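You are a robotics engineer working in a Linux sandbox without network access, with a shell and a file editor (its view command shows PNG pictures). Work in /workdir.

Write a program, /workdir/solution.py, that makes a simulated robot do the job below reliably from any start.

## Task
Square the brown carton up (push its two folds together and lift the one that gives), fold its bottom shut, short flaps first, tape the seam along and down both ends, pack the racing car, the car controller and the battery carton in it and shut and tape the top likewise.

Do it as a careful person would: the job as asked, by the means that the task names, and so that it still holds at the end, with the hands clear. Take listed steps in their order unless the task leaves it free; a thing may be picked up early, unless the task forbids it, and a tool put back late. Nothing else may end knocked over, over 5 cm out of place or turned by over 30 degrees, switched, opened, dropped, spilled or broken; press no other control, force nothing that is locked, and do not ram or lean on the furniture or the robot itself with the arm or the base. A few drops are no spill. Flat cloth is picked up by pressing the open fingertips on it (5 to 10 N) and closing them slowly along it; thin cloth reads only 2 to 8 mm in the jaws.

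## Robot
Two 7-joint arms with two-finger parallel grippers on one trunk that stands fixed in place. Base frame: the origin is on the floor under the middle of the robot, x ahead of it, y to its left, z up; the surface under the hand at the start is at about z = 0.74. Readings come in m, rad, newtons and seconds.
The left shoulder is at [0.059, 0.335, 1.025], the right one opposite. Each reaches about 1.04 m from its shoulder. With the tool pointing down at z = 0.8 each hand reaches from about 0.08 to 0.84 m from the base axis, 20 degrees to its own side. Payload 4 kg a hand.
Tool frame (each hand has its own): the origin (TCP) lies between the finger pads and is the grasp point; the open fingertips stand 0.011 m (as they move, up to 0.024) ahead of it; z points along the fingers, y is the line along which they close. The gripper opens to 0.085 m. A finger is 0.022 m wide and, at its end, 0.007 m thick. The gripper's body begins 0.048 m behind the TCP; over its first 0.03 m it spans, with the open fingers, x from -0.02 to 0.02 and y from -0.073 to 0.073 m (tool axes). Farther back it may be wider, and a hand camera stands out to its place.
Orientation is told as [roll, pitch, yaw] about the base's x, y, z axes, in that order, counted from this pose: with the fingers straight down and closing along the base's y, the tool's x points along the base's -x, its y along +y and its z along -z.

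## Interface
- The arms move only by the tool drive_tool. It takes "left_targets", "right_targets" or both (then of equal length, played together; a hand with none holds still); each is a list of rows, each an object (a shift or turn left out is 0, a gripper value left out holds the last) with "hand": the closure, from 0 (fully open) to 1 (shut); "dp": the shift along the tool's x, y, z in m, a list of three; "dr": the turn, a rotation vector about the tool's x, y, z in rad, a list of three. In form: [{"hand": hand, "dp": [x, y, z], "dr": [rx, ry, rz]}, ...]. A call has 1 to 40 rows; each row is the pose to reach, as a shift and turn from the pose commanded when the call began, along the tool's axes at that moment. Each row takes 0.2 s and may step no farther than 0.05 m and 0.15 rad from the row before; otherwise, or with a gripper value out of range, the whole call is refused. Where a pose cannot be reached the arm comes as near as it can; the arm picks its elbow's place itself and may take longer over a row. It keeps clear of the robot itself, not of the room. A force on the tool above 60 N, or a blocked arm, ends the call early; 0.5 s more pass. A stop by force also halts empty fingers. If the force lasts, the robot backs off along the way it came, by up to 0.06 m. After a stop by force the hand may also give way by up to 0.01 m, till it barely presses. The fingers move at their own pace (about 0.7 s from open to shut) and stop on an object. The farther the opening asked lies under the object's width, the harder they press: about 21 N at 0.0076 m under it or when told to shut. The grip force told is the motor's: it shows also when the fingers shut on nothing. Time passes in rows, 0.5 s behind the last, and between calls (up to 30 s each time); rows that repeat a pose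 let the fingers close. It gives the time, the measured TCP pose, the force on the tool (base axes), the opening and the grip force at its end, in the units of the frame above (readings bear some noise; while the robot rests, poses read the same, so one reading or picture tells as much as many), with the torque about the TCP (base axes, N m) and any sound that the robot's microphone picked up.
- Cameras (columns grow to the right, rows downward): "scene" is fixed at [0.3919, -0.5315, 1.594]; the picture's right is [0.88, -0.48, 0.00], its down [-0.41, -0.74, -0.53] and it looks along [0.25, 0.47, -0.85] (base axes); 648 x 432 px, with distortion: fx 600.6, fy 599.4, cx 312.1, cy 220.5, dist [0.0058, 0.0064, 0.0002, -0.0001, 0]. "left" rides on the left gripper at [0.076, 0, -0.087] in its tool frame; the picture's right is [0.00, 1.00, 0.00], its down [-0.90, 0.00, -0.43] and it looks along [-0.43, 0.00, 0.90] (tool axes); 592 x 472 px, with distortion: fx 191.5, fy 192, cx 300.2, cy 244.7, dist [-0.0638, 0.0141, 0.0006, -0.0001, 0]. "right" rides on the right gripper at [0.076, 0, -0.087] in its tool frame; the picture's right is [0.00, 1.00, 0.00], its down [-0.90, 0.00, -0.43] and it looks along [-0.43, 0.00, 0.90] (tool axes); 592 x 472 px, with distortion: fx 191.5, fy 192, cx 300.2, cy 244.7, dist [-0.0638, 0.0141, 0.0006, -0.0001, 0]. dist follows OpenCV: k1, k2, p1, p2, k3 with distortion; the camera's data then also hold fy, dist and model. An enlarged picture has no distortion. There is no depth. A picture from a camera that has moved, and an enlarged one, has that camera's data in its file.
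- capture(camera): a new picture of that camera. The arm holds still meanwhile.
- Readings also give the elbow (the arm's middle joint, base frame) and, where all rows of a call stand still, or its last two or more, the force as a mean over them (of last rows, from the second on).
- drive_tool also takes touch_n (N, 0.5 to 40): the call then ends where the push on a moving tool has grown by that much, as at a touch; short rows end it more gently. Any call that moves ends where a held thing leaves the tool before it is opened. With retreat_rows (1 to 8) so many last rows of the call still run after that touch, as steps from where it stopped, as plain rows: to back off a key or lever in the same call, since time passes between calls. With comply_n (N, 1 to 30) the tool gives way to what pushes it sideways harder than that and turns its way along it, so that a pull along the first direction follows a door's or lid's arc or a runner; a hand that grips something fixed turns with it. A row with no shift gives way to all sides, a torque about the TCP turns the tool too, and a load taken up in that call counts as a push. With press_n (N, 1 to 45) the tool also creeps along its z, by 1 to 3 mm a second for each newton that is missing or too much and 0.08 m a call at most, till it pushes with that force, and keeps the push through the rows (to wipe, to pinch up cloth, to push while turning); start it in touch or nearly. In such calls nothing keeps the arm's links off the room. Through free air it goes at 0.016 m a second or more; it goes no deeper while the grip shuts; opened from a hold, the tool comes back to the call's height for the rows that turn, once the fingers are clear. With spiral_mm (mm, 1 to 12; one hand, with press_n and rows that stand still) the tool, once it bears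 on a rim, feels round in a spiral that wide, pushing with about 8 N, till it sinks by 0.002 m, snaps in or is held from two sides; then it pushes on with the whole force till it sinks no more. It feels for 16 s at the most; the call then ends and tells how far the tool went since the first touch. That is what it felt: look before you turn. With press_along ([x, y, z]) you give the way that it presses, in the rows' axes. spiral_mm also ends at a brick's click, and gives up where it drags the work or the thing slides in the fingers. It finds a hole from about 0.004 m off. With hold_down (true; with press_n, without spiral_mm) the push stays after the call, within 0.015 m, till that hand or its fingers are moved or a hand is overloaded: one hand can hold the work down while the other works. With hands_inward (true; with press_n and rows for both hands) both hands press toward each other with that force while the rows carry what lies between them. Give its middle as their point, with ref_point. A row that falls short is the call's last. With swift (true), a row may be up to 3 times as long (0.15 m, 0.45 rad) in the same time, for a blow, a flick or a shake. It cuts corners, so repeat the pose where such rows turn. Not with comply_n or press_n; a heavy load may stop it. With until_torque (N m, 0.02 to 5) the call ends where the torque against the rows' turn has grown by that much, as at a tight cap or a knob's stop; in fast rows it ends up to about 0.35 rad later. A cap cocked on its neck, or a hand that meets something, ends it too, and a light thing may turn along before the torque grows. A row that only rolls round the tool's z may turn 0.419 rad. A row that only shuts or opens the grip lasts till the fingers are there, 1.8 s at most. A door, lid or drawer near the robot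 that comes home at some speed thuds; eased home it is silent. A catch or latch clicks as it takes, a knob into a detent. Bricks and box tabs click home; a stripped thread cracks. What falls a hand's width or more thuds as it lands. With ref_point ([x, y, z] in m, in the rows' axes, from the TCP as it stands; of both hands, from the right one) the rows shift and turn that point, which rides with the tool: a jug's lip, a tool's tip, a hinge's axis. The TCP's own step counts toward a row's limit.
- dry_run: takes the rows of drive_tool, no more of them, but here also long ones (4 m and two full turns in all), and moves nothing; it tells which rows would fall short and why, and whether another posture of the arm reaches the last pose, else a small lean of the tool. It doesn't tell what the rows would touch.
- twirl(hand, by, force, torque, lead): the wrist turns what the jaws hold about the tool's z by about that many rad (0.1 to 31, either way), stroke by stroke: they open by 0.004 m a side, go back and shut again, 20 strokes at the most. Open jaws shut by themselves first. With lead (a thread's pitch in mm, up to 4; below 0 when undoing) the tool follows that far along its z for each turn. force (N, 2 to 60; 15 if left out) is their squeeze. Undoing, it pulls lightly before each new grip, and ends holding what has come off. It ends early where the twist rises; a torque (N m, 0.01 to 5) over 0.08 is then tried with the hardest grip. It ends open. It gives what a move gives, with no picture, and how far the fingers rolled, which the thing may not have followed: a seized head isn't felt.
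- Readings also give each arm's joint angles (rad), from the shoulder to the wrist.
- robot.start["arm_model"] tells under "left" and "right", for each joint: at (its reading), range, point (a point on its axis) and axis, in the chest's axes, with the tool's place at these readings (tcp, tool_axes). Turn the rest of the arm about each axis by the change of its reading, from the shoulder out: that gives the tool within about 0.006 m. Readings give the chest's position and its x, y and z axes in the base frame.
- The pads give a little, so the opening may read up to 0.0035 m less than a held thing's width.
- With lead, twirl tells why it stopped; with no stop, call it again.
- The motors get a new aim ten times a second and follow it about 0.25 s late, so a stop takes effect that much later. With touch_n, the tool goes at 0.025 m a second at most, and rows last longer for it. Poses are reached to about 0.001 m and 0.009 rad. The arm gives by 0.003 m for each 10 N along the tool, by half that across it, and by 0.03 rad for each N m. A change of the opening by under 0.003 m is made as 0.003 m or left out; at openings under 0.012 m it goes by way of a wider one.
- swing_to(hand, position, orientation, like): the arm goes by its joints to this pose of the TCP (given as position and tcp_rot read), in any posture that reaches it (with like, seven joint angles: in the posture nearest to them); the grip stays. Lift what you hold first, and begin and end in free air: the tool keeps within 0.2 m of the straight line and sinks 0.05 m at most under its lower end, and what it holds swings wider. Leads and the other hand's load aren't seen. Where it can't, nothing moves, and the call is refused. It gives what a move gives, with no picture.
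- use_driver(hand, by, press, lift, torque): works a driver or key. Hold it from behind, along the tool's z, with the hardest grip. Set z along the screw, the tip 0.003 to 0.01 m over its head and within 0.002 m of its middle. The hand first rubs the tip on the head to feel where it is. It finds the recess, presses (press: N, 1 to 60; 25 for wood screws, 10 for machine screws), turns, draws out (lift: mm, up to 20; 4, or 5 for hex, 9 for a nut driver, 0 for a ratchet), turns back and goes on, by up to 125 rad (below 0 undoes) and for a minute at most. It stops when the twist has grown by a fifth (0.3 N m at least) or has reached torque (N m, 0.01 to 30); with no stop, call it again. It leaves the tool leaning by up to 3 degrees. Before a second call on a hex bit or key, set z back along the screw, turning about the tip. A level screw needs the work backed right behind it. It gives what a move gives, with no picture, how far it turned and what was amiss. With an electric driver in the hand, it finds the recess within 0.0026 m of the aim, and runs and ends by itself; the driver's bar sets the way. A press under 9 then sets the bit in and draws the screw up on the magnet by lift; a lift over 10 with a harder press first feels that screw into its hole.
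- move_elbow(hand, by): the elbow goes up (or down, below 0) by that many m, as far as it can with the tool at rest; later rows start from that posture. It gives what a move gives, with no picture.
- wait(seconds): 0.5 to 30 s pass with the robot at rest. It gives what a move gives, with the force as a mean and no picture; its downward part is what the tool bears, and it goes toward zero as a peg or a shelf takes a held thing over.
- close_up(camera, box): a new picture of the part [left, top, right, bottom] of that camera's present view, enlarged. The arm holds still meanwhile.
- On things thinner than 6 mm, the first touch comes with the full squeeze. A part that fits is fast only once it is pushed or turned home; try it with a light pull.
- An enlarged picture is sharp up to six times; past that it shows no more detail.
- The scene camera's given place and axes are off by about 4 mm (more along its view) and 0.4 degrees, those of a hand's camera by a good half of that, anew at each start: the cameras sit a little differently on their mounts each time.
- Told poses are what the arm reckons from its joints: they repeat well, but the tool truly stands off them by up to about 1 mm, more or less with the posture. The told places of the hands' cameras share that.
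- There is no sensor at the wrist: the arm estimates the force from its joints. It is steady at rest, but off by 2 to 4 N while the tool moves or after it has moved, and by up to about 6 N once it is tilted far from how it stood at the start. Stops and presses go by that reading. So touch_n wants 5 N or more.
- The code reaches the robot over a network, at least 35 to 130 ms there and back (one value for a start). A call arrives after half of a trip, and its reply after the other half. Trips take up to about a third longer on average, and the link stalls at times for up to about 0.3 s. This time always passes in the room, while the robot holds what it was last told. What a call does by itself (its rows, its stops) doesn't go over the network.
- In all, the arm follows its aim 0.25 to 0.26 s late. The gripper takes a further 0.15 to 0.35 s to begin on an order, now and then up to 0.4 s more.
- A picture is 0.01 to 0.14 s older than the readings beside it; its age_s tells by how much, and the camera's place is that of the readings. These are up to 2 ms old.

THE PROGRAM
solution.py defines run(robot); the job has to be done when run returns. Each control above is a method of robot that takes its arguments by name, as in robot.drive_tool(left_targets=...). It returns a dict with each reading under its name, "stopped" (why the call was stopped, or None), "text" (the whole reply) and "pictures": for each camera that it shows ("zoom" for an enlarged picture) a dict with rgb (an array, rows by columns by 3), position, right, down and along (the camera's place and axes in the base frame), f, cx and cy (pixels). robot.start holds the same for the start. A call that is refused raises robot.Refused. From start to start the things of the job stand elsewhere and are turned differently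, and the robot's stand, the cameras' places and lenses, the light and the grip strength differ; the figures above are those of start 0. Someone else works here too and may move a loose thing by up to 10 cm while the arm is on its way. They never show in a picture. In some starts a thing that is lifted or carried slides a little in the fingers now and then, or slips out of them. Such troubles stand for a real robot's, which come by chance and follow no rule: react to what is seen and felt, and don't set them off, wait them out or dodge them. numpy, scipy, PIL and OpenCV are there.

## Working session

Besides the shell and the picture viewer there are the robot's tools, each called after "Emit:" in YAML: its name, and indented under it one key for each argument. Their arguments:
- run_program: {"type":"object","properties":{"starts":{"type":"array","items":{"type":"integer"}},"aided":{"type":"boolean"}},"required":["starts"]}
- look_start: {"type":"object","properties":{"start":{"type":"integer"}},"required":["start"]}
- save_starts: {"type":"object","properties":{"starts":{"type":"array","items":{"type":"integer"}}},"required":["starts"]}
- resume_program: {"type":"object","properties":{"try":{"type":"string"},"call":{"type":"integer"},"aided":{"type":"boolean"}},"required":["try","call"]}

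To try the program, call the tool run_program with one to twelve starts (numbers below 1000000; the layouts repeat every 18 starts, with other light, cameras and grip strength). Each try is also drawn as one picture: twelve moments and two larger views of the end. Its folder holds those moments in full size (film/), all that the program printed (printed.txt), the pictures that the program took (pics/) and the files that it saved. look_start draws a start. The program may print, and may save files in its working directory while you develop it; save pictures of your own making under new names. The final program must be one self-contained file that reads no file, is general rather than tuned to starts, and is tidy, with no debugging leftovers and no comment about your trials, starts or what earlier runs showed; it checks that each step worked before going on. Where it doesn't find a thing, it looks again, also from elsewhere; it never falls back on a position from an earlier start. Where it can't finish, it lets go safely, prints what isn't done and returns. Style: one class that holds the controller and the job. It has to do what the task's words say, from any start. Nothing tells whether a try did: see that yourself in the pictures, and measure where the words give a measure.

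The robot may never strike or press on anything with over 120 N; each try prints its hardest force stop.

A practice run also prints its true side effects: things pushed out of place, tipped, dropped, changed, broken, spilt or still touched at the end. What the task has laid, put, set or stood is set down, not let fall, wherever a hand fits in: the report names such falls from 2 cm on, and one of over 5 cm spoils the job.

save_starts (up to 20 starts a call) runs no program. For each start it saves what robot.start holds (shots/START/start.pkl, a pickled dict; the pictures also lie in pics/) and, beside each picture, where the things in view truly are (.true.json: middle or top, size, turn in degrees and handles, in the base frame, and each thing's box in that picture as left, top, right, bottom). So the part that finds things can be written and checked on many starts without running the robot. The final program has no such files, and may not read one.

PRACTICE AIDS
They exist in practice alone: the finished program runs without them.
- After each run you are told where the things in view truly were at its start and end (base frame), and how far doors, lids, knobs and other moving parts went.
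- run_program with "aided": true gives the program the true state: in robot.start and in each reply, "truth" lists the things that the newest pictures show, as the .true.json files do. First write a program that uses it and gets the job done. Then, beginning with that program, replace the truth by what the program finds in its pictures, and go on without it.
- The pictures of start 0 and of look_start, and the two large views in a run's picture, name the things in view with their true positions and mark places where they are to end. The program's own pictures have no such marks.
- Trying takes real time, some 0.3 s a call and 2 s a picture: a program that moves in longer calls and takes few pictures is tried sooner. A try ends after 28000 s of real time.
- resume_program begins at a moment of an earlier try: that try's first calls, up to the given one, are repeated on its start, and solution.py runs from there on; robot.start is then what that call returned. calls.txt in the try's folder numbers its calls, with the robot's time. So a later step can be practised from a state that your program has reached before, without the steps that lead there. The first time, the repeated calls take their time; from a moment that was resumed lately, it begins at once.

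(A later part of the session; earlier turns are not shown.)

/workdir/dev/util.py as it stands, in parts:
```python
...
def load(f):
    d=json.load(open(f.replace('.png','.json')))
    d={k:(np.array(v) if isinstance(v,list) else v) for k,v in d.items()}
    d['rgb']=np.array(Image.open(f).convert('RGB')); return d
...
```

Emit:
run_program:
  starts: [109,91,100,104,112,115]
  aided: true

```text
start 109: the program ran to its end; ended at 359 s after 189 calls; force stops 0; side effects: none; picture: runs/106_start109/film.png
truly, at the start (base frame, m): brown carton middle [0.553, -0.21, 0.742], turned -81.0 degrees; racing car middle [0.396, 0.012, 0.758], turned 32.0 degrees; brown carton inside top [0.508, -0.217, 0.828], turned -81.0 degrees; car controller middle [0.534, 0.037, 0.756], turned -92.0 degrees; battery carton middle [0.606, 0.02, 0.766], turned 26.0 degrees; brown carton back bottom flap middle [0.485, -0.392, 0.752], turned to 0.0 degrees (shut 90.0, open 0.0); brown carton right bottom flap middle [0.494, -0.426, 0.745], turned to -0.0 degrees (shut 90.0, open 0.0); brown carton front bottom flap middle [0.46, -0.224, 0.742], turned to 0.0 degrees (shut 90.0, open 0.0); brown carton left bottom flap middle [0.458, -0.189, 0.749], turned to 0.0 degrees (shut 90.0, open 0.0); brown carton back wall middle [0.578, -0.378, 0.752], turned to 178.0 degrees (shut 90.0, open 0.0); spoiler middle [0.565, 0.205, 0.771], turned -90.0 degrees; brown carton right wall middle [0.583, -0.413, 0.745], turned to 2.0 degrees (shut 90.0, open 0.0); brown carton left wall middle [0.547, -0.175, 0.749], turned to 2.0 degrees (shut 90.0, open 0.0); lamp bar middle [0.52, 0.278, 0.76], turned -90.0 degrees; brown carton back top flap middle [0.671, -0.364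, 0.752], turned to 0.0 degrees (shut 90.0, open 0.0); brown carton right top flap middle [0.672, -0.399, 0.745], turned to -0.0 degrees (shut 90.0, open 0.0)
truly, at the end (base frame, m): brown carton middle [0.487, -0.111, 0.742], turned -78.0 degrees; racing car middle [0.377, 0.49, 0.758], turned 0.0 degrees; car controller middle [0.376, 0.4, 0.756], turned -180.0 degrees; battery carton middle [0.379, 0.273, 0.766], turned -3.0 degrees; spoiler middle [0.565, 0.205, 0.771], turned -90.0 degrees; aerial tube middle [0.6, 0.335, 0.818], turned -90.0 degrees; lamp bar middle [0.52, 0.278, 0.76], turned -90.0 degrees; bumper middle [0.52, 0.342, 0.762], turned -90.0 degrees; brown carton right bottom flap middle [0.426, -0.261, 0.827], turned to 0.0 degrees (shut 90.0, open 0.0); brown carton left top flap middle [0.552, 0.014, 0.828], turned to 0.0 degrees (shut 90.0, open 0.0); brown carton left wall middle [0.464, -0.004, 0.828], turned to 81.3 degrees (shut 90.0, open 0.0); bumper middle [0.52, 0.392, 0.762], turned -90.0 degrees; brown carton right wall middle [0.514, -0.243, 0.827], turned to 81.3 degrees (shut 90.0, open 0.0); brown carton left bottom flap middle [0.376, -0.022, 0.828], turned to 0.0 degrees (shut 90.0, open 0.0); red tape gun middle [0.594, -0.586, 0.769], turned 5.0 degrees; truck body middle [0.693, 0.285, 0.784], turned -90.0 degrees
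truly, parts that move: brown carton back bottom flap turns from 90 (shut) to 0 (open) degrees: 0 at the start, 0 to 0.5 on the way, 0.4 at the end; brown carton right bottom flap turns from 90 (shut) to 0 (open) degrees: -0 at the start, -0 to -0 on the way, 0 at the end; brown carton front bottom flap turns from 90 (shut) to 0 (open) degrees: 0 at the start, 0 to 1.3 on the way, 1.1 at the end; brown carton left bottom flap turns from 90 (shut) to 0 (open) degrees: 0 at the start, 0 to 0 on the way, 0 at the end; brown carton back wall turns from 90 (shut) to 0 (open) degrees: 178 at the start, 46.2 to 178 on the way, 98.7 at the end; brown carton right wall turns from 90 (shut) to 0 (open) degrees: 2 at the start, 2 to 133.8 on the way, 81.3 at the end; brown carton left wall turns from 90 (shut) to 0 (open) degrees: 2 at the start, 2 to 133.8 on the way, 81.3 at the end; brown carton back top flap turns from 90 (shut) to 0 (open) degrees: 0 at the start, 0 to 0.2 on the way, 0.2 at the end
VAR (0.028, 0.06, -0.012) E a move ended early: stopped in row 4 (left hand): the held thing left the tool; the commanded pose is now the measured one
VAR 0.028 0.08 -0.012 F 29.3 [103.2, 90.1, 90.7, 91.0, 91.1, 91.2, 88.1, 80.0]
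VAR (0.028, 0.06, -0.008) E a move ended early: stopped in row 4 (right hand): the held thing left the tool; the commanded pose is now the measured one
VAR (0.012, 0.08, -0.01) E a move ended early: stopped in row 4 (left hand): the arm was blocked (forearm on something outside); the commanded pose is now the measured one
VAR (0.028, 0.06, -0.012) E a move ended early: stopped in row 17 (right hand): the held thing left the tool; the commanded pose is now the measured one
The carton is packed and taped.
t359

start 91: the program ran to its end; ended at 385 s after 207 calls; force stops 0; side effects: none; picture: runs/106_start91/film.png
truly, at the start (base frame, m): brown carton middle [0.553, -0.21, 0.742], turned -81.0 degrees; racing car middle [0.396, 0.012, 0.758], turned 32.0 degrees; brown carton inside top [0.508, -0.217, 0.828], turned -81.0 degrees; car controller middle [0.534, 0.037, 0.756], turned -92.0 degrees; battery carton middle [0.606, 0.02, 0.766], turned 26.0 degrees; spoiler middle [0.565, 0.205, 0.771], turned -90.0 degrees; brown carton back bottom flap middle [0.485, -0.392, 0.752], turned to 0.0 degrees (shut 90.0, open 0.0); brown carton right bottom flap middle [0.494, -0.426, 0.745], turned to -0.0 degrees (shut 90.0, open 0.0); brown carton back wall middle [0.578, -0.378, 0.752], turned to 178.0 degrees (shut 90.0, open 0.0); brown carton right wall middle [0.583, -0.413, 0.745], turned to 2.0 degrees (shut 90.0, open 0.0); lamp bar middle [0.52, 0.278, 0.76], turned -90.0 degrees; red tape gun middle [0.594, -0.586, 0.769], turned 5.0 degrees; brown carton left bottom flap middle [0.458, -0.189, 0.749], turned to 0.0 degrees (shut 90.0, open 0.0); brown carton left wall middle [0.547, -0.175, 0.749], turned to 2.0 degrees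 (shut 90.0, open 0.0); brown carton back top flap middle [0.671, -0.364, 0.752], turned to 0.0 degrees (shut 90.0, open 0.0); brown carton right top flap middle [0.672, -0.399, 0.745], turned to -0.0 degrees (shut 90.0, open 0.0)
truly, at the end (base frame, m): brown carton middle [0.47, -0.111, 0.742], turned -90.0 degrees; racing car middle [0.376, 0.49, 0.758], turned 0.0 degrees; car controller middle [0.374, 0.4, 0.756], turned 180.0 degrees; battery carton middle [0.396, 0.282, 0.766], turned -2.0 degrees; spoiler middle [0.565, 0.205, 0.771], turned -90.0 degrees; lamp bar middle [0.52, 0.278, 0.76], turned -90.0 degrees; brown carton left wall middle [0.47, 0.011, 0.829], turned to 90.2 degrees (shut 90.0, open 0.0); brown carton left bottom flap middle [0.38, 0.011, 0.829], turned to 0.0 degrees (shut 90.0, open 0.0); brown carton left top flap middle [0.56, 0.011, 0.829], turned to 0.0 degrees (shut 90.0, open 0.0); brown carton right wall middle [0.471, -0.233, 0.829], turned to 90.2 degrees (shut 90.0, open 0.0); brown carton right bottom flap middle [0.381, -0.233, 0.829], turned to 0.0 degrees (shut 90.0, open 0.0); red tape gun middle [0.594, -0.586, 0.769], turned 5.0 degrees; truck body middle [0.693, 0.285, 0.784], turned -90.0 degrees; brown carton right top flap middle [0.56, -0.233, 0.829], turned to 0.0 degrees (shut 90.0, open 0.0); brown carton back wall middle [0.47, -0.111, 0.915], turned to 89.8 degrees (shut 90.0, open 0.0); brown carton back bottom flap middle [0.377, -0.111, 0.915], turned to 0.0 degrees (shut 90.0, open 0.0)
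truly, parts that move: brown carton back bottom flap turns from 90 (shut) to 0 (open) degrees: 0 at the start, 0 to 0 on the way, 0 at the end; brown carton right bottom flap turns from 90 (shut) to 0 (open) degrees: -0 at the start, -0 to -0 on the way, 0 at the end; brown carton back wall turns from 90 (shut) to 0 (open) degrees: 178 at the start, 45.7 to 178 on the way, 89.8 at the end; brown carton right wall turns from 90 (shut) to 0 (open) degrees: 2 at the start, 2 to 134.3 on the way, 90.2 at the end; brown carton left bottom flap turns from 90 (shut) to 0 (open) degrees: 0 at the start, 0 to 0 on the way, 0 at the end; brown carton left wall turns from 90 (shut) to 0 (open) degrees: 2 at the start, 2 to 134.3 on the way, 90.2 at the end; brown carton back top flap turns from 90 (shut) to 0 (open) degrees: 0 at the start, 0 to 0 on the way, 0 at the end; brown carton right top flap turns from 90 (shut) to 0 (open) degrees: -0 at the start, -0 to -0 on the way, 0 at the end
VAR 0.028 0.06 -0.012 F 20.0 [89.0, 90.1, 90.6, 90.6, 90.8, 90.8, 90.4, 89.8]
VAR 0.028 0.08 -0.012 F 22.1 [90.2, 90.2, 90.6, 90.8, 90.9, 90.8, 90.7, 90.1]
VAR 0.028 0.06 -0.008 F 15.7 [89.9, 90.0, 90.3, 90.5, 90.5, 90.6, 90.4, 90.0]
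VAR 0.012 0.08 -0.01 F 19.0 [90.0, 90.1, 90.3, 90.4, 90.3, 90.4, 90.3, 89.9]
VAR 0.028 0.06 -0.012 F 22.4 [90.1, 90.2, 90.7, 90.8, 91.0, 90.9, 90.7, 90.2]
The carton is packed and taped.
t385

start 100: the program ran to its end; ended at 388 s after 206 calls; force stops 0; side effects: none; picture: runs/106_start100/film.png
truly, at the start (base frame, m): brown carton middle [0.651, -0.171, 0.742], turned -93.0 degrees; racing car middle [0.462, -0.02, 0.758], turned 88.0 degrees; brown carton inside top [0.606, -0.168, 0.828], turned -93.0 degrees; car controller middle [0.622, 0.029, 0.756], turned 127.0 degrees; battery carton middle [0.763, 0.071, 0.766], turned 60.0 degrees; spoiler middle [0.615, 0.205, 0.771], turned -90.0 degrees; lamp bar middle [0.57, 0.278, 0.76], turned -90.0 degrees; aerial tube middle [0.65, 0.335, 0.818], turned -90.0 degrees; bumper middle [0.57, 0.342, 0.762], turned -90.0 degrees; truck body middle [0.743, 0.285, 0.784], turned -90.0 degrees; brown carton back bottom flap middle [0.547, -0.335, 0.752], turned to 0.0 degrees (shut 90.0, open 0.0); brown carton right bottom flap middle [0.549, -0.37, 0.745], turned to -0.0 degrees (shut 90.0, open 0.0); bumper middle [0.57, 0.392, 0.762], turned -90.0 degrees; brown carton left bottom flap middle [0.563, -0.131, 0.749], turned to 0.0 degrees (shut 90.0, open 0.0); brown carton back wall middle [0.641, -0.341, 0.752], turned to 178.0 degrees (shut 90.0, open 0.0); brown carton front bottom flap middle [0.557, -0.165, 0.742], turned to 0.0 degrees (shut 90.0, open 0.0)
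truly, at the end (base frame, m): brown carton middle [0.477, -0.11, 0.742], turned -91.0 degrees; racing car middle [0.377, 0.49, 0.758], turned 0.0 degrees; car controller middle [0.375, 0.399, 0.756], turned 180.0 degrees; battery carton middle [0.372, 0.291, 0.766], turned -8.0 degrees; brown carton left wall middle [0.48, 0.011, 0.829], turned to 89.7 degrees (shut 90.0, open 0.0); brown carton left bottom flap middle [0.39, 0.012, 0.829], turned to 0.0 degrees (shut 90.0, open 0.0); brown carton left top flap middle [0.569, 0.009, 0.829], turned to 0.0 degrees (shut 90.0, open 0.0); brown carton right wall middle [0.475, -0.233, 0.829], turned to 89.7 degrees (shut 90.0, open 0.0); red tape gun middle [0.615, -0.534, 0.769], turned 15.0 degrees; brown carton right bottom flap middle [0.385, -0.231, 0.828], turned to 0.0 degrees (shut 90.0, open 0.0); brown carton right top flap middle [0.565, -0.234, 0.828], turned to 0.1 degrees (shut 90.0, open 0.0); brown carton back wall middle [0.477, -0.111, 0.915], turned to 90.3 degrees (shut 90.0, open 0.0); brown carton back bottom flap middle [0.384, -0.11, 0.915], turned to 0.0 degrees (shut 90.0, open 0.0); truck body middle [0.743, 0.285, 0.784], turned -90.0 degrees; brown carton back top flap middle [0.571, -0.113, 0.915], turned to 0.0 degrees (shut 90.0, open 0.0)
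truly, parts that move: brown carton back bottom flap turns from 90 (shut) to 0 (open) degrees: 0 at the start, 0 to 0 on the way, 0 at the end; brown carton right bottom flap turns from 90 (shut) to 0 (open) degrees: -0 at the start, -0 to -0 on the way, 0 at the end; brown carton left bottom flap turns from 90 (shut) to 0 (open) degrees: 0 at the start, 0 to 0 on the way, 0 at the end; brown carton back wall turns from 90 (shut) to 0 (open) degrees: 178 at the start, 46.2 to 178 on the way, 90.3 at the end; brown carton front bottom flap turns from 90 (shut) to 0 (open) degrees: 0 at the start, 0 to 0.5 on the way, 0.4 at the end; brown carton right wall turns from 90 (shut) to 0 (open) degrees: 2 at the start, 2 to 133.8 on the way, 89.7 at the end; brown carton back top flap turns from 90 (shut) to 0 (open) degrees: 0 at the start, 0 to 0 on the way, 0 at the end; brown carton right top flap turns from 90 (shut) to 0 (open) degrees: -0 at the start, -0 to 0.1 on the way, 0.1 at the end
VAR 0.028 0.06 -0.012 F 22.4 [90.1, 90.2, 90.4, 90.7, 91.1, 91.2, 90.1, 89.9]
VAR 0.028 0.08 -0.012 F 20.0 [90.1, 90.1, 90.4, 90.8, 90.8, 90.9, 90.4, 89.9]
VAR (0.028, 0.06, -0.008) E a move ended early: stopped in row 19 (right hand): the held thing left the tool; the commanded pose is now the measured one
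VAR 0.012 0.08 -0.01 F 16.7 [91.7, 90.3, 90.1, 90.3, 90.5, 90.5, 90.1, 89.8]
VAR 0.028 0.06 -0.012 F 20.5 [90.2, 90.1, 90.3, 90.7, 90.6, 91.1, 90.0, 89.7]
The carton is packed and taped.
t388

start 104: the program ran to its end; ended at 409 s after 216 calls; force stops 0; side effects: none; picture: runs/106_start104/film.png
truly, at the start (base frame, m): racing car middle [0.476, -0.004, 0.758], turned 29.0 degrees; brown carton inside top [0.485, -0.299, 0.828], turned -137.0 degrees; car controller middle [0.72, 0.024, 0.756], turned -158.0 degrees; battery carton middle [0.691, -0.064, 0.766], turned 147.0 degrees; spoiler middle [0.565, 0.155, 0.771], turned -90.0 degrees; brown carton front bottom flap middle [0.451, -0.263, 0.742], turned to 0.0 degrees (shut 90.0, open 0.0); brown carton back bottom flap middle [0.328, -0.38, 0.752], turned to 0.0 degrees (shut 90.0, open 0.0); brown carton left bottom flap middle [0.479, -0.242, 0.749], turned to 0.0 degrees (shut 90.0, open 0.0); brown carton back wall middle [0.392, -0.448, 0.752], turned to 178.0 degrees (shut 90.0, open 0.0); brown carton left wall middle [0.541, -0.307, 0.749], turned to 2.0 degrees (shut 90.0, open 0.0); lamp bar middle [0.52, 0.228, 0.76], turned -90.0 degrees; brown carton right bottom flap middle [0.305, -0.407, 0.745], turned to -0.0 degrees (shut 90.0, open 0.0); brown carton right wall middle [0.367, -0.473, 0.745], turned to 2.0 degrees (shut 90.0, open 0.0); brown carton left top flap middle [0.603, -0.373, 0.749], turned to 0.0 degrees (shut 90.0, open 0.0); brown carton front top flap middle [0.58, -0.4, 0.742], turned to 0.0 degrees (shut 90.0, open 0.0); brown carton back top flap middle [0.457, -0.516, 0.752], turned to 0.0 degrees (shut 90.0, open 0.0)
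truly, at the end (base frame, m): brown carton middle [0.473, -0.125, 0.742], turned -93.0 degrees; car controller middle [0.376, 0.31, 0.756], turned 180.0 degrees; spoiler middle [0.565, 0.155, 0.771], turned -90.0 degrees; brown carton right wall middle [0.467, -0.248, 0.829], turned to 89.5 degrees (shut 90.0, open 0.0); brown carton right top flap middle [0.557, -0.252, 0.828], turned to 0.1 degrees (shut 90.0, open 0.0); brown carton right bottom flap middle [0.377, -0.244, 0.828], turned to 0.0 degrees (shut 90.0, open 0.0); truck body middle [0.693, 0.235, 0.784], turned -90.0 degrees; red tape gun middle [0.571, -0.628, 0.769], turned 25.0 degrees; brown carton back wall middle [0.473, -0.127, 0.915], turned to 90.5 degrees (shut 90.0, open 0.0); brown carton back bottom flap middle [0.379, -0.122, 0.915], turned to 0.0 degrees (shut 90.0, open 0.0); brown carton back top flap middle [0.566, -0.131, 0.915], turned to 0.0 degrees (shut 90.0, open 0.0); post stopper middle [0.71, 0.397, 0.761], turned -90.0 degrees
truly, parts that move: brown carton front bottom flap turns from 90 (shut) to 0 (open) degrees: 0 at the start, 0 to 0.6 on the way, 0.6 at the end; brown carton back bottom flap turns from 90 (shut) to 0 (open) degrees: 0 at the start, 0 to 0 on the way, 0 at the end; brown carton left bottom flap turns from 90 (shut) to 0 (open) degrees: 0 at the start, 0 to 0 on the way, 0 at the end; brown carton back wall turns from 90 (shut) to 0 (open) degrees: 178 at the start, 46.4 to 178 on the way, 90.5 at the end; brown carton left wall turns from 90 (shut) to 0 (open) degrees: 2 at the start, 2 to 133.6 on the way, 89.5 at the end; brown carton right bottom flap turns from 90 (shut) to 0 (open) degrees: -0 at the start, -0 to -0 on the way, 0 at the end;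 brown carton right wall turns from 90 (shut) to 0 (open) degrees: 2 at the start, 2 to 133.6 on the way, 89.5 at the end; brown carton left top flap turns from 90 (shut) to 0 (open) degrees: 0 at the start, 0 to 0 on the way, 0 at the end
VAR 0.028 0.06 -0.012 F 27.9 [90.6, 90.2, 90.5, 90.8, 91.0, 90.9, 90.9, 89.4]
VAR 0.028 0.08 -0.012 F 25.2 [90.6, 90.3, 90.7, 90.8, 91.0, 91.3, 90.6, 89.5]
VAR 0.028 0.06 -0.008 F 19.8 [90.5, 89.9, 90.2, 90.7, 90.2, 89.7, 89.2, 89.4]
VAR 0.012 0.08 -0.01 F 23.3 [90.6, 90.4, 90.5, 90.4, 90.9, 90.5, 90.1, 89.3]
VAR 0.028 0.06 -0.012 F 25.8 [90.7, 90.2, 90.6, 90.9, 90.9, 90.7, 90.6, 89.5]
The carton is packed and taped.
t409

start 112: the program ran to its end; ended at 397 s after 225 calls; force stops 0; side effects: none; picture: runs/106_start112/film.png
truly, at the start (base frame, m): brown carton middle [0.619, -0.157, 0.742], turned -102.0 degrees; racing car middle [0.516, 0.039, 0.758], turned -170.0 degrees; brown carton inside top [0.575, -0.148, 0.828], turned -102.0 degrees; car controller middle [0.652, 0.093, 0.756], turned 15.0 degrees; battery carton middle [0.813, 0.122, 0.766], turned 119.0 degrees; spoiler middle [0.615, 0.255, 0.771], turned -90.0 degrees; brown carton back bottom flap middle [0.492, -0.304, 0.752], turned to 0.0 degrees (shut 90.0, open 0.0); brown carton right bottom flap middle [0.488, -0.339, 0.745], turned to -0.0 degrees (shut 90.0, open 0.0); lamp bar middle [0.57, 0.328, 0.76], turned -90.0 degrees; brown carton back wall middle [0.583, -0.323, 0.752], turned to 178.0 degrees (shut 90.0, open 0.0); brown carton right wall middle [0.576, -0.358, 0.745], turned to 2.0 degrees (shut 90.0, open 0.0); aerial tube middle [0.65, 0.385, 0.818], turned -90.0 degrees; brown carton front bottom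 flap middle [0.527, -0.137, 0.742], turned to 0.0 degrees (shut 90.0, open 0.0); bumper middle [0.57, 0.392, 0.762], turned -90.0 degrees; brown carton left bottom flap middle [0.538, -0.104, 0.749], turned to 0.0 degrees (shut 90.0, open 0.0); brown carton back top flap middle [0.675, -0.343, 0.752], turned to 0.0 degrees (shut 90.0, open 0.0)
truly, at the end (base frame, m): brown carton middle [0.474, -0.104, 0.742], turned -90.0 degrees; racing car middle [0.377, 0.49, 0.758], turned -180.0 degrees; car controller middle [0.377, 0.4, 0.756], turned 0.0 degrees; battery carton middle [0.372, 0.287, 0.766], turned -7.0 degrees; brown carton left wall middle [0.475, 0.018, 0.829], turned to 89.9 degrees (shut 90.0, open 0.0); spoiler middle [0.615, 0.255, 0.771], turned -90.0 degrees; red tape gun middle [0.52, -0.525, 0.769], turned -4.0 degrees; brown carton left bottom flap middle [0.385, 0.019, 0.829], turned to 0.0 degrees (shut 90.0, open 0.0); lamp bar middle [0.57, 0.328, 0.76], turned -90.0 degrees; brown carton left top flap middle [0.565, 0.017, 0.829], turned to 0.0 degrees (shut 90.0, open 0.0); aerial tube middle [0.65, 0.385, 0.818], turned -90.0 degrees; bumper middle [0.57, 0.392, 0.762], turned -90.0 degrees; brown carton right wall middle [0.473, -0.226, 0.829], turned to 89.9 degrees (shut 90.0, open 0.0); brown carton right bottom flap middle [0.384, -0.225, 0.828], turned to 0.0 degrees (shut 90.0, open 0.0); brown carton right top flap middle [0.563, -0.226, 0.828], turned to 0.0 degrees (shut 90.0, open 0.0); brown carton back wall middle [0.474, -0.104, 0.915], turned to 90.1 degrees (shut 90.0, open 0.0)
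truly, parts that move: brown carton back bottom flap turns from 90 (shut) to 0 (open) degrees: 0 at the start, 0 to 0 on the way, 0 at the end; brown carton right bottom flap turns from 90 (shut) to 0 (open) degrees: -0 at the start, -0 to -0 on the way, 0 at the end; brown carton back wall turns from 90 (shut) to 0 (open) degrees: 178 at the start, 45.8 to 178 on the way, 90.1 at the end; brown carton right wall turns from 90 (shut) to 0 (open) degrees: 2 at the start, 2 to 134.2 on the way, 89.9 at the end; brown carton front bottom flap turns from 90 (shut) to 0 (open) degrees: 0 at the start, 0 to 0.3 on the way, 0.3 at the end; brown carton left bottom flap turns from 90 (shut) to 0 (open) degrees: 0 at the start, 0 to 0 on the way, 0 at the end; brown carton back top flap turns from 90 (shut) to 0 (open) degrees: 0 at the start, 0 to 0 on the way, 0 at the end; brown carton right top flap turns from 90 (shut) to 0 (open) degrees: -0 at the start, -0 to -0 on the way, 0 at the end
t55 Trouble: the fingers have not closed on the car controller
VAR 0.028 0.06 -0.012 F 21.9 [89.8, 90.1, 90.6, 90.7, 90.5, 90.6, 90.5, 90.0]
VAR 0.028 0.08 -0.012 F 20.2 [90.0, 90.3, 90.7, 90.6, 90.8, 90.7, 90.5, 89.8]
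VAR 0.028 0.06 -0.008 F 14.7 [90.2, 90.0, 90.4, 90.7, 90.3, 90.6, 90.3, 89.7]
VAR 0.012 0.08 -0.01 F 17.5 [90.3, 89.9, 90.2, 90.2, 90.2, 90.3, 90.2, 89.8]
VAR 0.028 0.06 -0.012 F 20.2 [90.2, 90.3, 90.6, 90.9, 90.4, 90.6, 90.4, 89.9]
The carton is packed and taped.
t397

start 115: the program ran to its end; ended at 443 s after 245 calls; force stops 0; side effects: none; picture: runs/106_start115/film.png
truly, at the start (base frame, m): racing car middle [0.557, 0.139, 0.758], turned 8.0 degrees; brown carton inside top [0.525, -0.042, 0.828], turned -139.0 degrees; car controller middle [0.733, 0.003, 0.756], turned 105.0 degrees; battery carton middle [0.844, 0.135, 0.766], turned 151.0 degrees; brown carton back top flap middle [0.487, -0.258, 0.752], turned to 0.0 degrees (shut 90.0, open 0.0); brown carton back wall middle [0.426, -0.187, 0.752], turned to 178.0 degrees (shut 90.0, open 0.0); brown carton right top flap middle [0.458, -0.278, 0.745], turned to -0.0 degrees (shut 90.0, open 0.0); brown carton right wall middle [0.399, -0.21, 0.745], turned to 2.0 degrees (shut 90.0, open 0.0); brown carton front top flap middle [0.616, -0.146, 0.742], turned to 0.0 degrees (shut 90.0, open 0.0); brown carton back bottom flap middle [0.364, -0.116, 0.752], turned to 0.0 degrees (shut 90.0, open 0.0); brown carton left top flap middle [0.64, -0.12, 0.749], turned to 0.0 degrees (shut 90.0, open 0.0); brown carton right bottom flap middle [0.34, -0.142, 0.745], turned to -0.0 degrees (shut 90.0, open 0.0); brown carton left wall middle [0.581, -0.052, 0.749], turned to 2.0 degrees (shut 90.0, open 0.0); brown carton front bottom flap middle [0.493, -0.005, 0.742], turned to 0.0 degrees (shut 90.0, open 0.0); brown carton left bottom flap middle [0.522, 0.015, 0.749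], turned to 0.0 degrees (shut 90.0, open 0.0); spoiler middle [0.665, 0.255, 0.771], turned -90.0 degrees
truly, at the end (base frame, m): brown carton middle [0.469, -0.121, 0.742], turned -91.0 degrees; racing car middle [0.377, 0.49, 0.758], turned 0.0 degrees; car controller middle [0.375, 0.4, 0.756], turned 0.0 degrees; battery carton middle [0.374, 0.275, 0.766], turned -6.0 degrees; brown carton left wall middle [0.471, 0.0, 0.829], turned to 89.3 degrees (shut 90.0, open 0.0); brown carton left bottom flap middle [0.381, 0.002, 0.829], turned to 0.0 degrees (shut 90.0, open 0.0); brown carton right wall middle [0.466, -0.244, 0.829], turned to 89.3 degrees (shut 90.0, open 0.0); brown carton left top flap middle [0.561, -0.002, 0.829], turned to 0.0 degrees (shut 90.0, open 0.0); spoiler middle [0.665, 0.255, 0.771], turned -90.0 degrees; lamp bar middle [0.62, 0.328, 0.76], turned -90.0 degrees; brown carton right bottom flap middle [0.376, -0.242, 0.828], turned to -0.0 degrees (shut 90.0, open 0.0); brown carton right top flap middle [0.556, -0.245, 0.828], turned to 0.0 degrees (shut 90.0, open 0.0); bumper middle [0.62, 0.392, 0.762], turned -90.0 degrees; red tape gun middle [0.617, -0.579, 0.769], turned 8.0 degrees; aerial tube middle [0.7, 0.385, 0.818], turned -90.0 degrees; brown carton back wall middle [0.468, -0.123, 0.915], turned to 90.7 degrees (shut 90.0, open 0.0)
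truly, parts that move: brown carton back top flap turns from 90 (shut) to 0 (open) degrees: 0 at the start, 0 to 0.3 on the way, 0.3 at the end; brown carton back wall turns from 90 (shut) to 0 (open) degrees: 178 at the start, 46.5 to 178 on the way, 90.7 at the end; brown carton right top flap turns from 90 (shut) to 0 (open) degrees: -0 at the start, -0 to 0.1 on the way, 0 at the end; brown carton right wall turns from 90 (shut) to 0 (open) degrees: 2 at the start, 2 to 133.5 on the way, 89.3 at the end; brown carton front top flap turns from 90 (shut) to 0 (open) degrees: 0 at the start, 0 to 0.6 on the way, 0.5 at the end; brown carton back bottom flap turns from 90 (shut) to 0 (open) degrees: 0 at the start, 0 to 0 on the way, 0 at the end; brown carton left top flap turns from 90 (shut) to 0 (open) degrees: 0 at the start, 0 to 0 on the way, 0 at the end; brown carton right bottom flap turns from 90 (shut) to 0 (open) degrees: -0 at the start, -0 to -0 on the way, -0 at the end
t61 Trouble: a move ended early: the car controller slipped out of the fingers
t92 Trouble: a move ended early: the car controller slipped out of the fingers
VAR 0.028 0.06 -0.012 F 24.9 [90.7, 90.1, 90.2, 90.3, 90.3, 90.0, 89.1, 87.8]
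VAR 0.028 0.08 -0.012 F 23.5 [92.2, 90.1, 90.6, 90.9, 91.2, 91.3, 90.8, 89.3]
VAR 0.028 0.06 -0.008 F 15.5 [90.7, 90.1, 90.2, 90.6, 90.5, 90.5, 90.3, 89.3]
VAR 0.012 0.08 -0.01 F 20.2 [90.7, 90.2, 90.4, 90.9, 90.8, 91.1, 90.2, 89.3]
VAR 0.028 0.06 -0.012 F 21.8 [90.7, 90.1, 90.6, 90.8, 90.8, 90.7, 90.6, 89.3]
The carton is packed and taped.
t443
```

```bash
cd /workdir; grep -n -A60 "STEP _stand" runs/106_start109/dev.txt | cut -c1-200; grep -B6 -A3 STOP runs/106_start100/dev.txt | cut -c1-200; for s in 109 91 100 104 112 115; do python3 - <<EOF
import pickle,numpy as np
M=pickle.load(open('/workdir/runs/106_start$s/moves.pkl','rb'))
import re
print($s,[ (round(m['w']['left']*1e3,1),round(m['w']['right']*1e3,1)) for m in M if m['t']>130][-16:-4])
print([re.findall(r'grip_force[^\n]*',m['text'])[:1] for m in M if m['where'] and m['where'][0][0]=='take' ][3:5])
EOF
done
```

```text
33:t164 STEP _stand
34-t172 see #17 lying 0.471 -0.110 90 True err [ 1.1 -0.5 -0.1] sc 1.48 [12. 12. 12. 12.] 0.5 wall 90 z 0.828 
35-t174 see #18 lying 0.471 -0.111 90 True err [ 1.  -1.7 -0. ] sc 1.47 [11. 12. 12. 12.] 0.6 wall 90 z 0.828 
36-t190 VAR 0.028 0.06 -0.012 F 27.8 [[90.1], [90.0], [85.1]]
37-t192     [70.0] F 6.8
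38-t194   STOP [('attempt', 1556)] stopped in row 4 (left hand): the held thing 
39-t205 see #23 lying 0.486 -0.123 99 True err [  3.6 -20.2   0.1] sc 1.44 [12. 12. 12. 12.] -0.9 wall 77 z 0.827 
40-t207 see #24 lying 0.486 -0.124 99 True err [  3.6 -20.9  -0. ] sc 1.45 [12. 12. 12. 12.] -0.9 wall 77 z 0.827 
41-t223 VAR 0.028 0.08 -0.012 F 29.3 [[103.2], [90.1], [90.7]]
42-t225     [91.0] F 25.1
43-t227     [91.1] F 25.2
44-t228     [91.2] F 23.4
45-t233     [88.1] F 20.6
46-t237   STOP [('attempt', 1556)] stopped in row 4 (left hand): the held thing 
47-t247 see #33 lying 0.486 -0.132 99 True err [  2.6 -15.2   0.4] sc 1.47 [12. 12. 12. 12.] -0.2 wall 80 z 0.828 
48-t249 see #34 lying 0.487 -0.132 99 True err [  2.8 -15.7   0.3] sc 1.46 [12. 12. 12. 12.] -0.2 wall 80 z 0.828 
49-t265   STOP [('attempt', 1556)] stopped in row 4 (right hand): the held thing
50-t276 see #37 lying 0.499 -0.129 98 True err [-0.1 -2.2  0.4] sc 1.47 [11. 12. 12. 12.] 0.6 wall 89 z 0.828 
51-t277 see #38 lying 0.499 -0.130 99 True err [ 0.  -3.1  0.6] sc 1.47 [12. 12. 12. 12.] 0.5 wall 89 z 0.828 
52-t292 VAR 0.012 0.08 -0.01 F 21.3 [[91.3], [89.8], [88.0]]
53-t294     [88.2] F 21.3
54-t296     [88.1] F 20.3
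55-t297     [88.2] F 20.8
56-t302     [87.8] F 21.6
57-t306   STOP [('attempt', 1556)] stopped in row 4 (left hand): the held thing 
58-t308   STOP [('attempt', 1556)] stopped in row 4 (left hand): the arm was blocked (forearm on something outside); the commanded pose is now the measured one
59-t319 see #46 lying 0.499 -0.131 99 True err [ 0.7 -1.1  0.1] sc 1.48 [11. 12. 12. 12.] 0.4 wall 90 z 0.828 
60-t320 see #47 lying 0.498 -0.132 99 True err [ 0.4 -1.7  0.2] sc 1.47 [12. 12. 12. 12.] 0.5 wall 90 z 0.828 
61-t336 VAR 0.028 0.06 -0.012 F 24.4 [[90.2], [90.0], [90.7]]
62-t339     [91.6] F 22.6
63-t341     [90.8] F 20.7
64-t343     [91.0] F 21.0
65-t347   STOP [('attempt', 1556)] stopped in row 17 (right hand): the held thin
t178 see #19 lying 0.475 -0.112 90 True err [-0.6  0.7 -0.3] sc 1.42 [ 9. 10. 12. 12.] 1.5 wall 90 z 0.828 
t193 VAR 0.028 0.06 -0.012 F 22.4 [[90.1], [90.2], [90.4]]
t196     [90.7] F 19.6
t199     [91.1] F 18.0
t201     [91.2] F 18.1
t206     [90.1] F 19.2
t210   STOP [('attempt', 1556)] stopped in row 5 (left hand): the held thing 
t220 see #28 lying 0.476 -0.112 89 True err [-0.6  0.   0. ] sc 1.48 [10. 12. 12. 12.] 1.4 wall 90 z 0.828 
t222 see #29 lying 0.475 -0.111 89 True err [-0.9  0.2 -0. ] sc 1.42 [11. 12. 12. 12.] 1.4 wall 90 z 0.828 
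t238 VAR 0.028 0.08 -0.012 F 20.0 [[90.1], [90.1], [90.4]]
t240     [90.8] F 18.5
t242     [90.8] F 18.4
t244     [90.9] F 17.6
t249     [90.4] F 20.4
t254   STOP [('attempt', 1556)] stopped in row 5 (left hand): the held thing 
t264 see #38 lying 0.476 -0.111 89 True err [-0.5  0.8 -0.1] sc 1.43 [12. 12. 12. 12.] 1.3 wall 90 z 0.828 
t266 see #39 lying 0.475 -0.111 89 True err [-1.   0.8 -0.4] sc 1.42 [ 9.  9. 11. 12.] 1.3 wall 90 z 0.828 
t281 VAR 0.028 0.06 -0.008 F 14.2 [[90.1], [90.2], [89.9]]
t283     [89.8] F 12.5
t285     [90.4] F 11.8
t287     [90.3] F 13.2
t293   STOP [('attempt', 1556)] stopped in row 19 (right hand): the held thin
t304 see #46 lying 0.477 -0.111 89 True err [-1.4 -2.   0.4] sc 1.48 [12. 12. 12. 12.] 1.4 wall 88 z 0.828 
t306 see #47 lying 0.477 -0.111 89 True err [-1.8 -1.4  0.1] sc 1.44 [ 9. 11. 12. 12.] 1.3 wall 88 z 0.828 
t322 VAR 0.012 0.08 -0.01 F 16.7 [[91.7], [90.3], [90.1]]
t324     [90.3] F 17.2
t326     [90.5] F 16.5
t328     [90.5] F 16.3
t332     [90.1] F 17.4
t336   STOP [('attempt', 1556)] stopped in row 4 (right hand): the held thing
t345 see #56 lying 0.477 -0.111 89 True err [-0.7  0.4 -0.3] sc 1.48 [10. 12. 12. 12.] 1.3 wall 90 z 0.828 
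t347 see #57 lying 0.475 -0.111 88 True err [-1.8  0.4 -1.2] sc 1.42 [ 9.  9. 10. 12.] 1.2 wall 90 z 0.828 
t362 VAR 0.028 0.06 -0.012 F 20.5 [[90.2], [90.1], [90.3]]
t364     [90.7] F 19.0
t366     [90.6] F 19.2
t368     [91.1] F 18.2
t373     [90.0] F 19.3
t377   STOP [('attempt', 1556)] stopped in row 4 (right hand): the held thing
109 [(60.5, 59.5), (60.5, 59.5), (59.2, 61.6), (61.6, 60.5), (59.2, 59.5), (59.5, 59.2), (60.1, 59.5), (60.1, 58.4), (80.3, 78.4), (80.0, 78.4), (80.0, 78.4), (80.0, 78.4)]
[['grip_force: 42.9'], ['grip_force: 0.0']]
91 [(59.7, 59.7), (59.7, 59.7), (61.5, 61.5), (61.5, 61.5), (61.5, 61.2), (61.2, 61.2), (61.5, 61.5), (61.5, 62.1), (61.5, 61.5), (59.7, 59.7), (59.7, 59.7), (59.7, 59.7)]
[['grip_force: 44.6'], ['grip_force: 0.0']]
100 [(60.0, 60.0), (60.0, 60.0), (61.2, 61.5), (61.5, 61.5), (61.2, 61.5), (61.2, 61.2), (61.2, 61.2), (61.5, 61.5), (61.5, 61.5), (69.6, 69.3), (60.3, 60.3), (60.3, 60.3)]
[['grip_force: 29.9'], ['grip_force: 0.1']]
104 [(60.0, 60.0), (60.0, 60.0), (60.4, 61.2), (61.9, 62.4), (61.9, 61.9), (61.9, 61.6), (61.9, 61.9), (61.9, 62.8), (62.4, 61.9), (50.4, 69.6), (60.0, 60.0), (60.0, 60.0)]
[['grip_force: 21.2'], ['grip_force: 0.0']]
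112 [(59.6, 59.9), (59.6, 59.9), (61.6, 61.9), (61.6, 62.4), (61.6, 61.9), (61.6, 61.6), (61.6, 61.9), (61.6, 62.4), (61.6, 61.9), (59.6, 50.7), (59.6, 60.5), (59.6, 60.5)]
[['grip_force: 40.9'], ['grip_force: 0.1']]
115 [(60.3, 59.1), (60.3, 59.1), (60.9, 61.5), (62.1, 61.5), (60.9, 61.2), (60.9, 61.2), (61.2, 61.5), (61.2, 62.1), (61.2, 61.5), (58.8, 59.1), (58.8, 59.1), (58.8, 59.1)]
[['grip_force: 34.4'], ['grip_force: 0.2']]
```

```bash
cd /workdir; grep -h "see #.* standing" runs/*/dev.txt | sed -E 's/.*(True|False).*wall ([0-9-]+) z.*/\1 \2/' | sort | uniq -c; grep "see #.* standing.*False" runs/09*/dev.txt runs/10*/dev.txt | cut -c1-200 | head -30; cat dev/per.py | head -30; cat dev/off.py
```

```text
      3 False 0
      3 False 100
     23 False 88
      7 True 0
      4 True 100
      9 True 87
     18 True 88
     62 True 89
    112 True 90
     20 True 91
      1 True 92
      2 True 96
runs/097_start109/dev.txt:t227 see #9 standing 0.415 -0.140 90 False err ? sc 0.97 [ 1.  6.  6. 12.] -1.0 wall 0 z 0.000 
runs/097_start109/dev.txt:t229 see #11 standing 0.415 -0.140 90 False err ? sc 0.97 [ 1.  6.  6. 12.] -1.0 wall 0 z 0.000 
runs/102_start109/dev.txt:t199 see #0 standing 0.495 -0.135 75 False err [1.5 4.8 0.8] sc 1.22 [ 3.  5. 12. 12.] -0.4 wall 100 z 0.876 
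runs/102_start109/dev.txt:t213 see #5 standing 0.494 -0.139 75 False err [0.2 0.3 0.9] sc 1.16 [ 3.  3. 12. 12.] -0.3 wall 100 z 0.876 
runs/102_start109/dev.txt:t220 see #6 standing 0.495 -0.137 76 False err [1.6 2.  1.5] sc 1.15 [ 4.  5. 12. 12.] -0.9 wall 100 z 0.876 
import sys,glob,time; sys.path.insert(0,'/workdir/dev')
from logs import *
exec(''.join(open(f).read() for f in sorted(glob.glob('/workdir/src/[a-g]_*.py'))))
np.set_printoptions(precision=1,suppress=True,linewidth=170)
class P(Packer):
    def __init__(s,L=None,quiet=True):
        class R: start=pickle.load(open('/workdir/shots/0/start.pkl','rb'))
        Packer.__init__(s,R); s.w=0; s.notes=[]
        if L is not None and 'mount' in L[0]:
            for h,idx in (('left',(0,2)),('right',(1,3))): s.calibrate(h,[s.dev(L[i]) for i in idx])
    def note(s,t): s.notes.append(t)
    def opening(s,h): return s.w
    def pose(s,h): return s.e['pose'][h] if hasattr(s,'e') else Packer.pose(s,h)
    def dev(s,e): s.e=e; s.w=e['w'][e['cam']]; return s.developed(e['cam'],e['pic'])
def true_carton(T,shape):
    t=T.get('brown carton back wall'); A=np.array
    if t is None: return None
    if shape=='flat':
        ax=t['axis']; d=unit([ax[1],-ax[0],0]); c=A(t['pivot'])+0.205*d; return (c[0],c[1],bearing(d))
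    a=unit(t['axis']); P=A(t['pivot']); v=A(t['centre'])-P
    d=Rotation.from_rotvec(a*0.00175/0.12).as_matrix()@unit(v-a*(v@a)); th=180-t['now']
    u=-cos(th)*d+sin(th)*np.cross(d,a); C=P+0.12*d-0.085*u
    return (C[0],C[1],bearing(d))
def err(p,t,per=180): return 'None' if p is None else '?' if t is None else str(np.array([(p[0]-t[0])*1e3,(p[1]-t[1])*1e3,wrap(p[2]-t[2],per)]))
def txy(t): return t and (*t['centre'][:2],t['yaw'])
def crop(s,pic,P3,r=45,k=3,mask=None):
    u,v=np.clip(s.project(pic,np.array(P3)),[r,r],[592-r,472-r]).astype(int); im=pic['rgb'][v-r:v+r,u-r:u+r]
    im=cv2.resize(im,None,fx=k,fy=k,interpolation=cv2.INTER_CUBIC)
    if mask is not None:
        m=cv2.resize(mask[v-r:v+r,u-r:u+r].astype(np.uint8),None,fx=k,fy=k,interpolation=cv2.INTER_NEAREST)
"""Offline Packer on the pictures of a run: o=Off(run); p=o.pic('014_left')"""
import sys, json, glob, numpy as np, cv2
from PIL import Image
src="".join(open(f).read() for f in sorted(glob.glob('/workdir/src/[a-g]_*.py')))
exec(src)
class Off(Packer):
    def __init__(s,run):
        s.dir='/workdir/runs/%s/pics/'%run; s.mounts={h:np.zeros(6) for h in HANDS}; s.table_tints={}; s.w=0.0; s.quiet=False; s.leeway=0
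    def opening(s,hand): return s.w
    def note(s,tag):
        if not s.quiet: print('  note',tag)
    def raw(s,name):
        d=json.load(open(s.dir+name+'.json')); d={k:np.array(v) if isinstance(v,list) else v for k,v in d.items()}
        d['rgb']=np.array(Image.open(s.dir+name+'.png').convert('RGB')); return d
    def pic(s,name): return s.developed(name.split('_')[1],s.raw(name))
    def names(s,hand): return sorted(f.split('/')[-1][:-4] for f in glob.glob(s.dir+'*_%s.png'%hand) if '/000_' not in f)
    def setup(s):
        for h in HANDS:
            n=s.names(h)[:2]; s.calibrate(h,[s.pic(x) for x in n])
        return s
```

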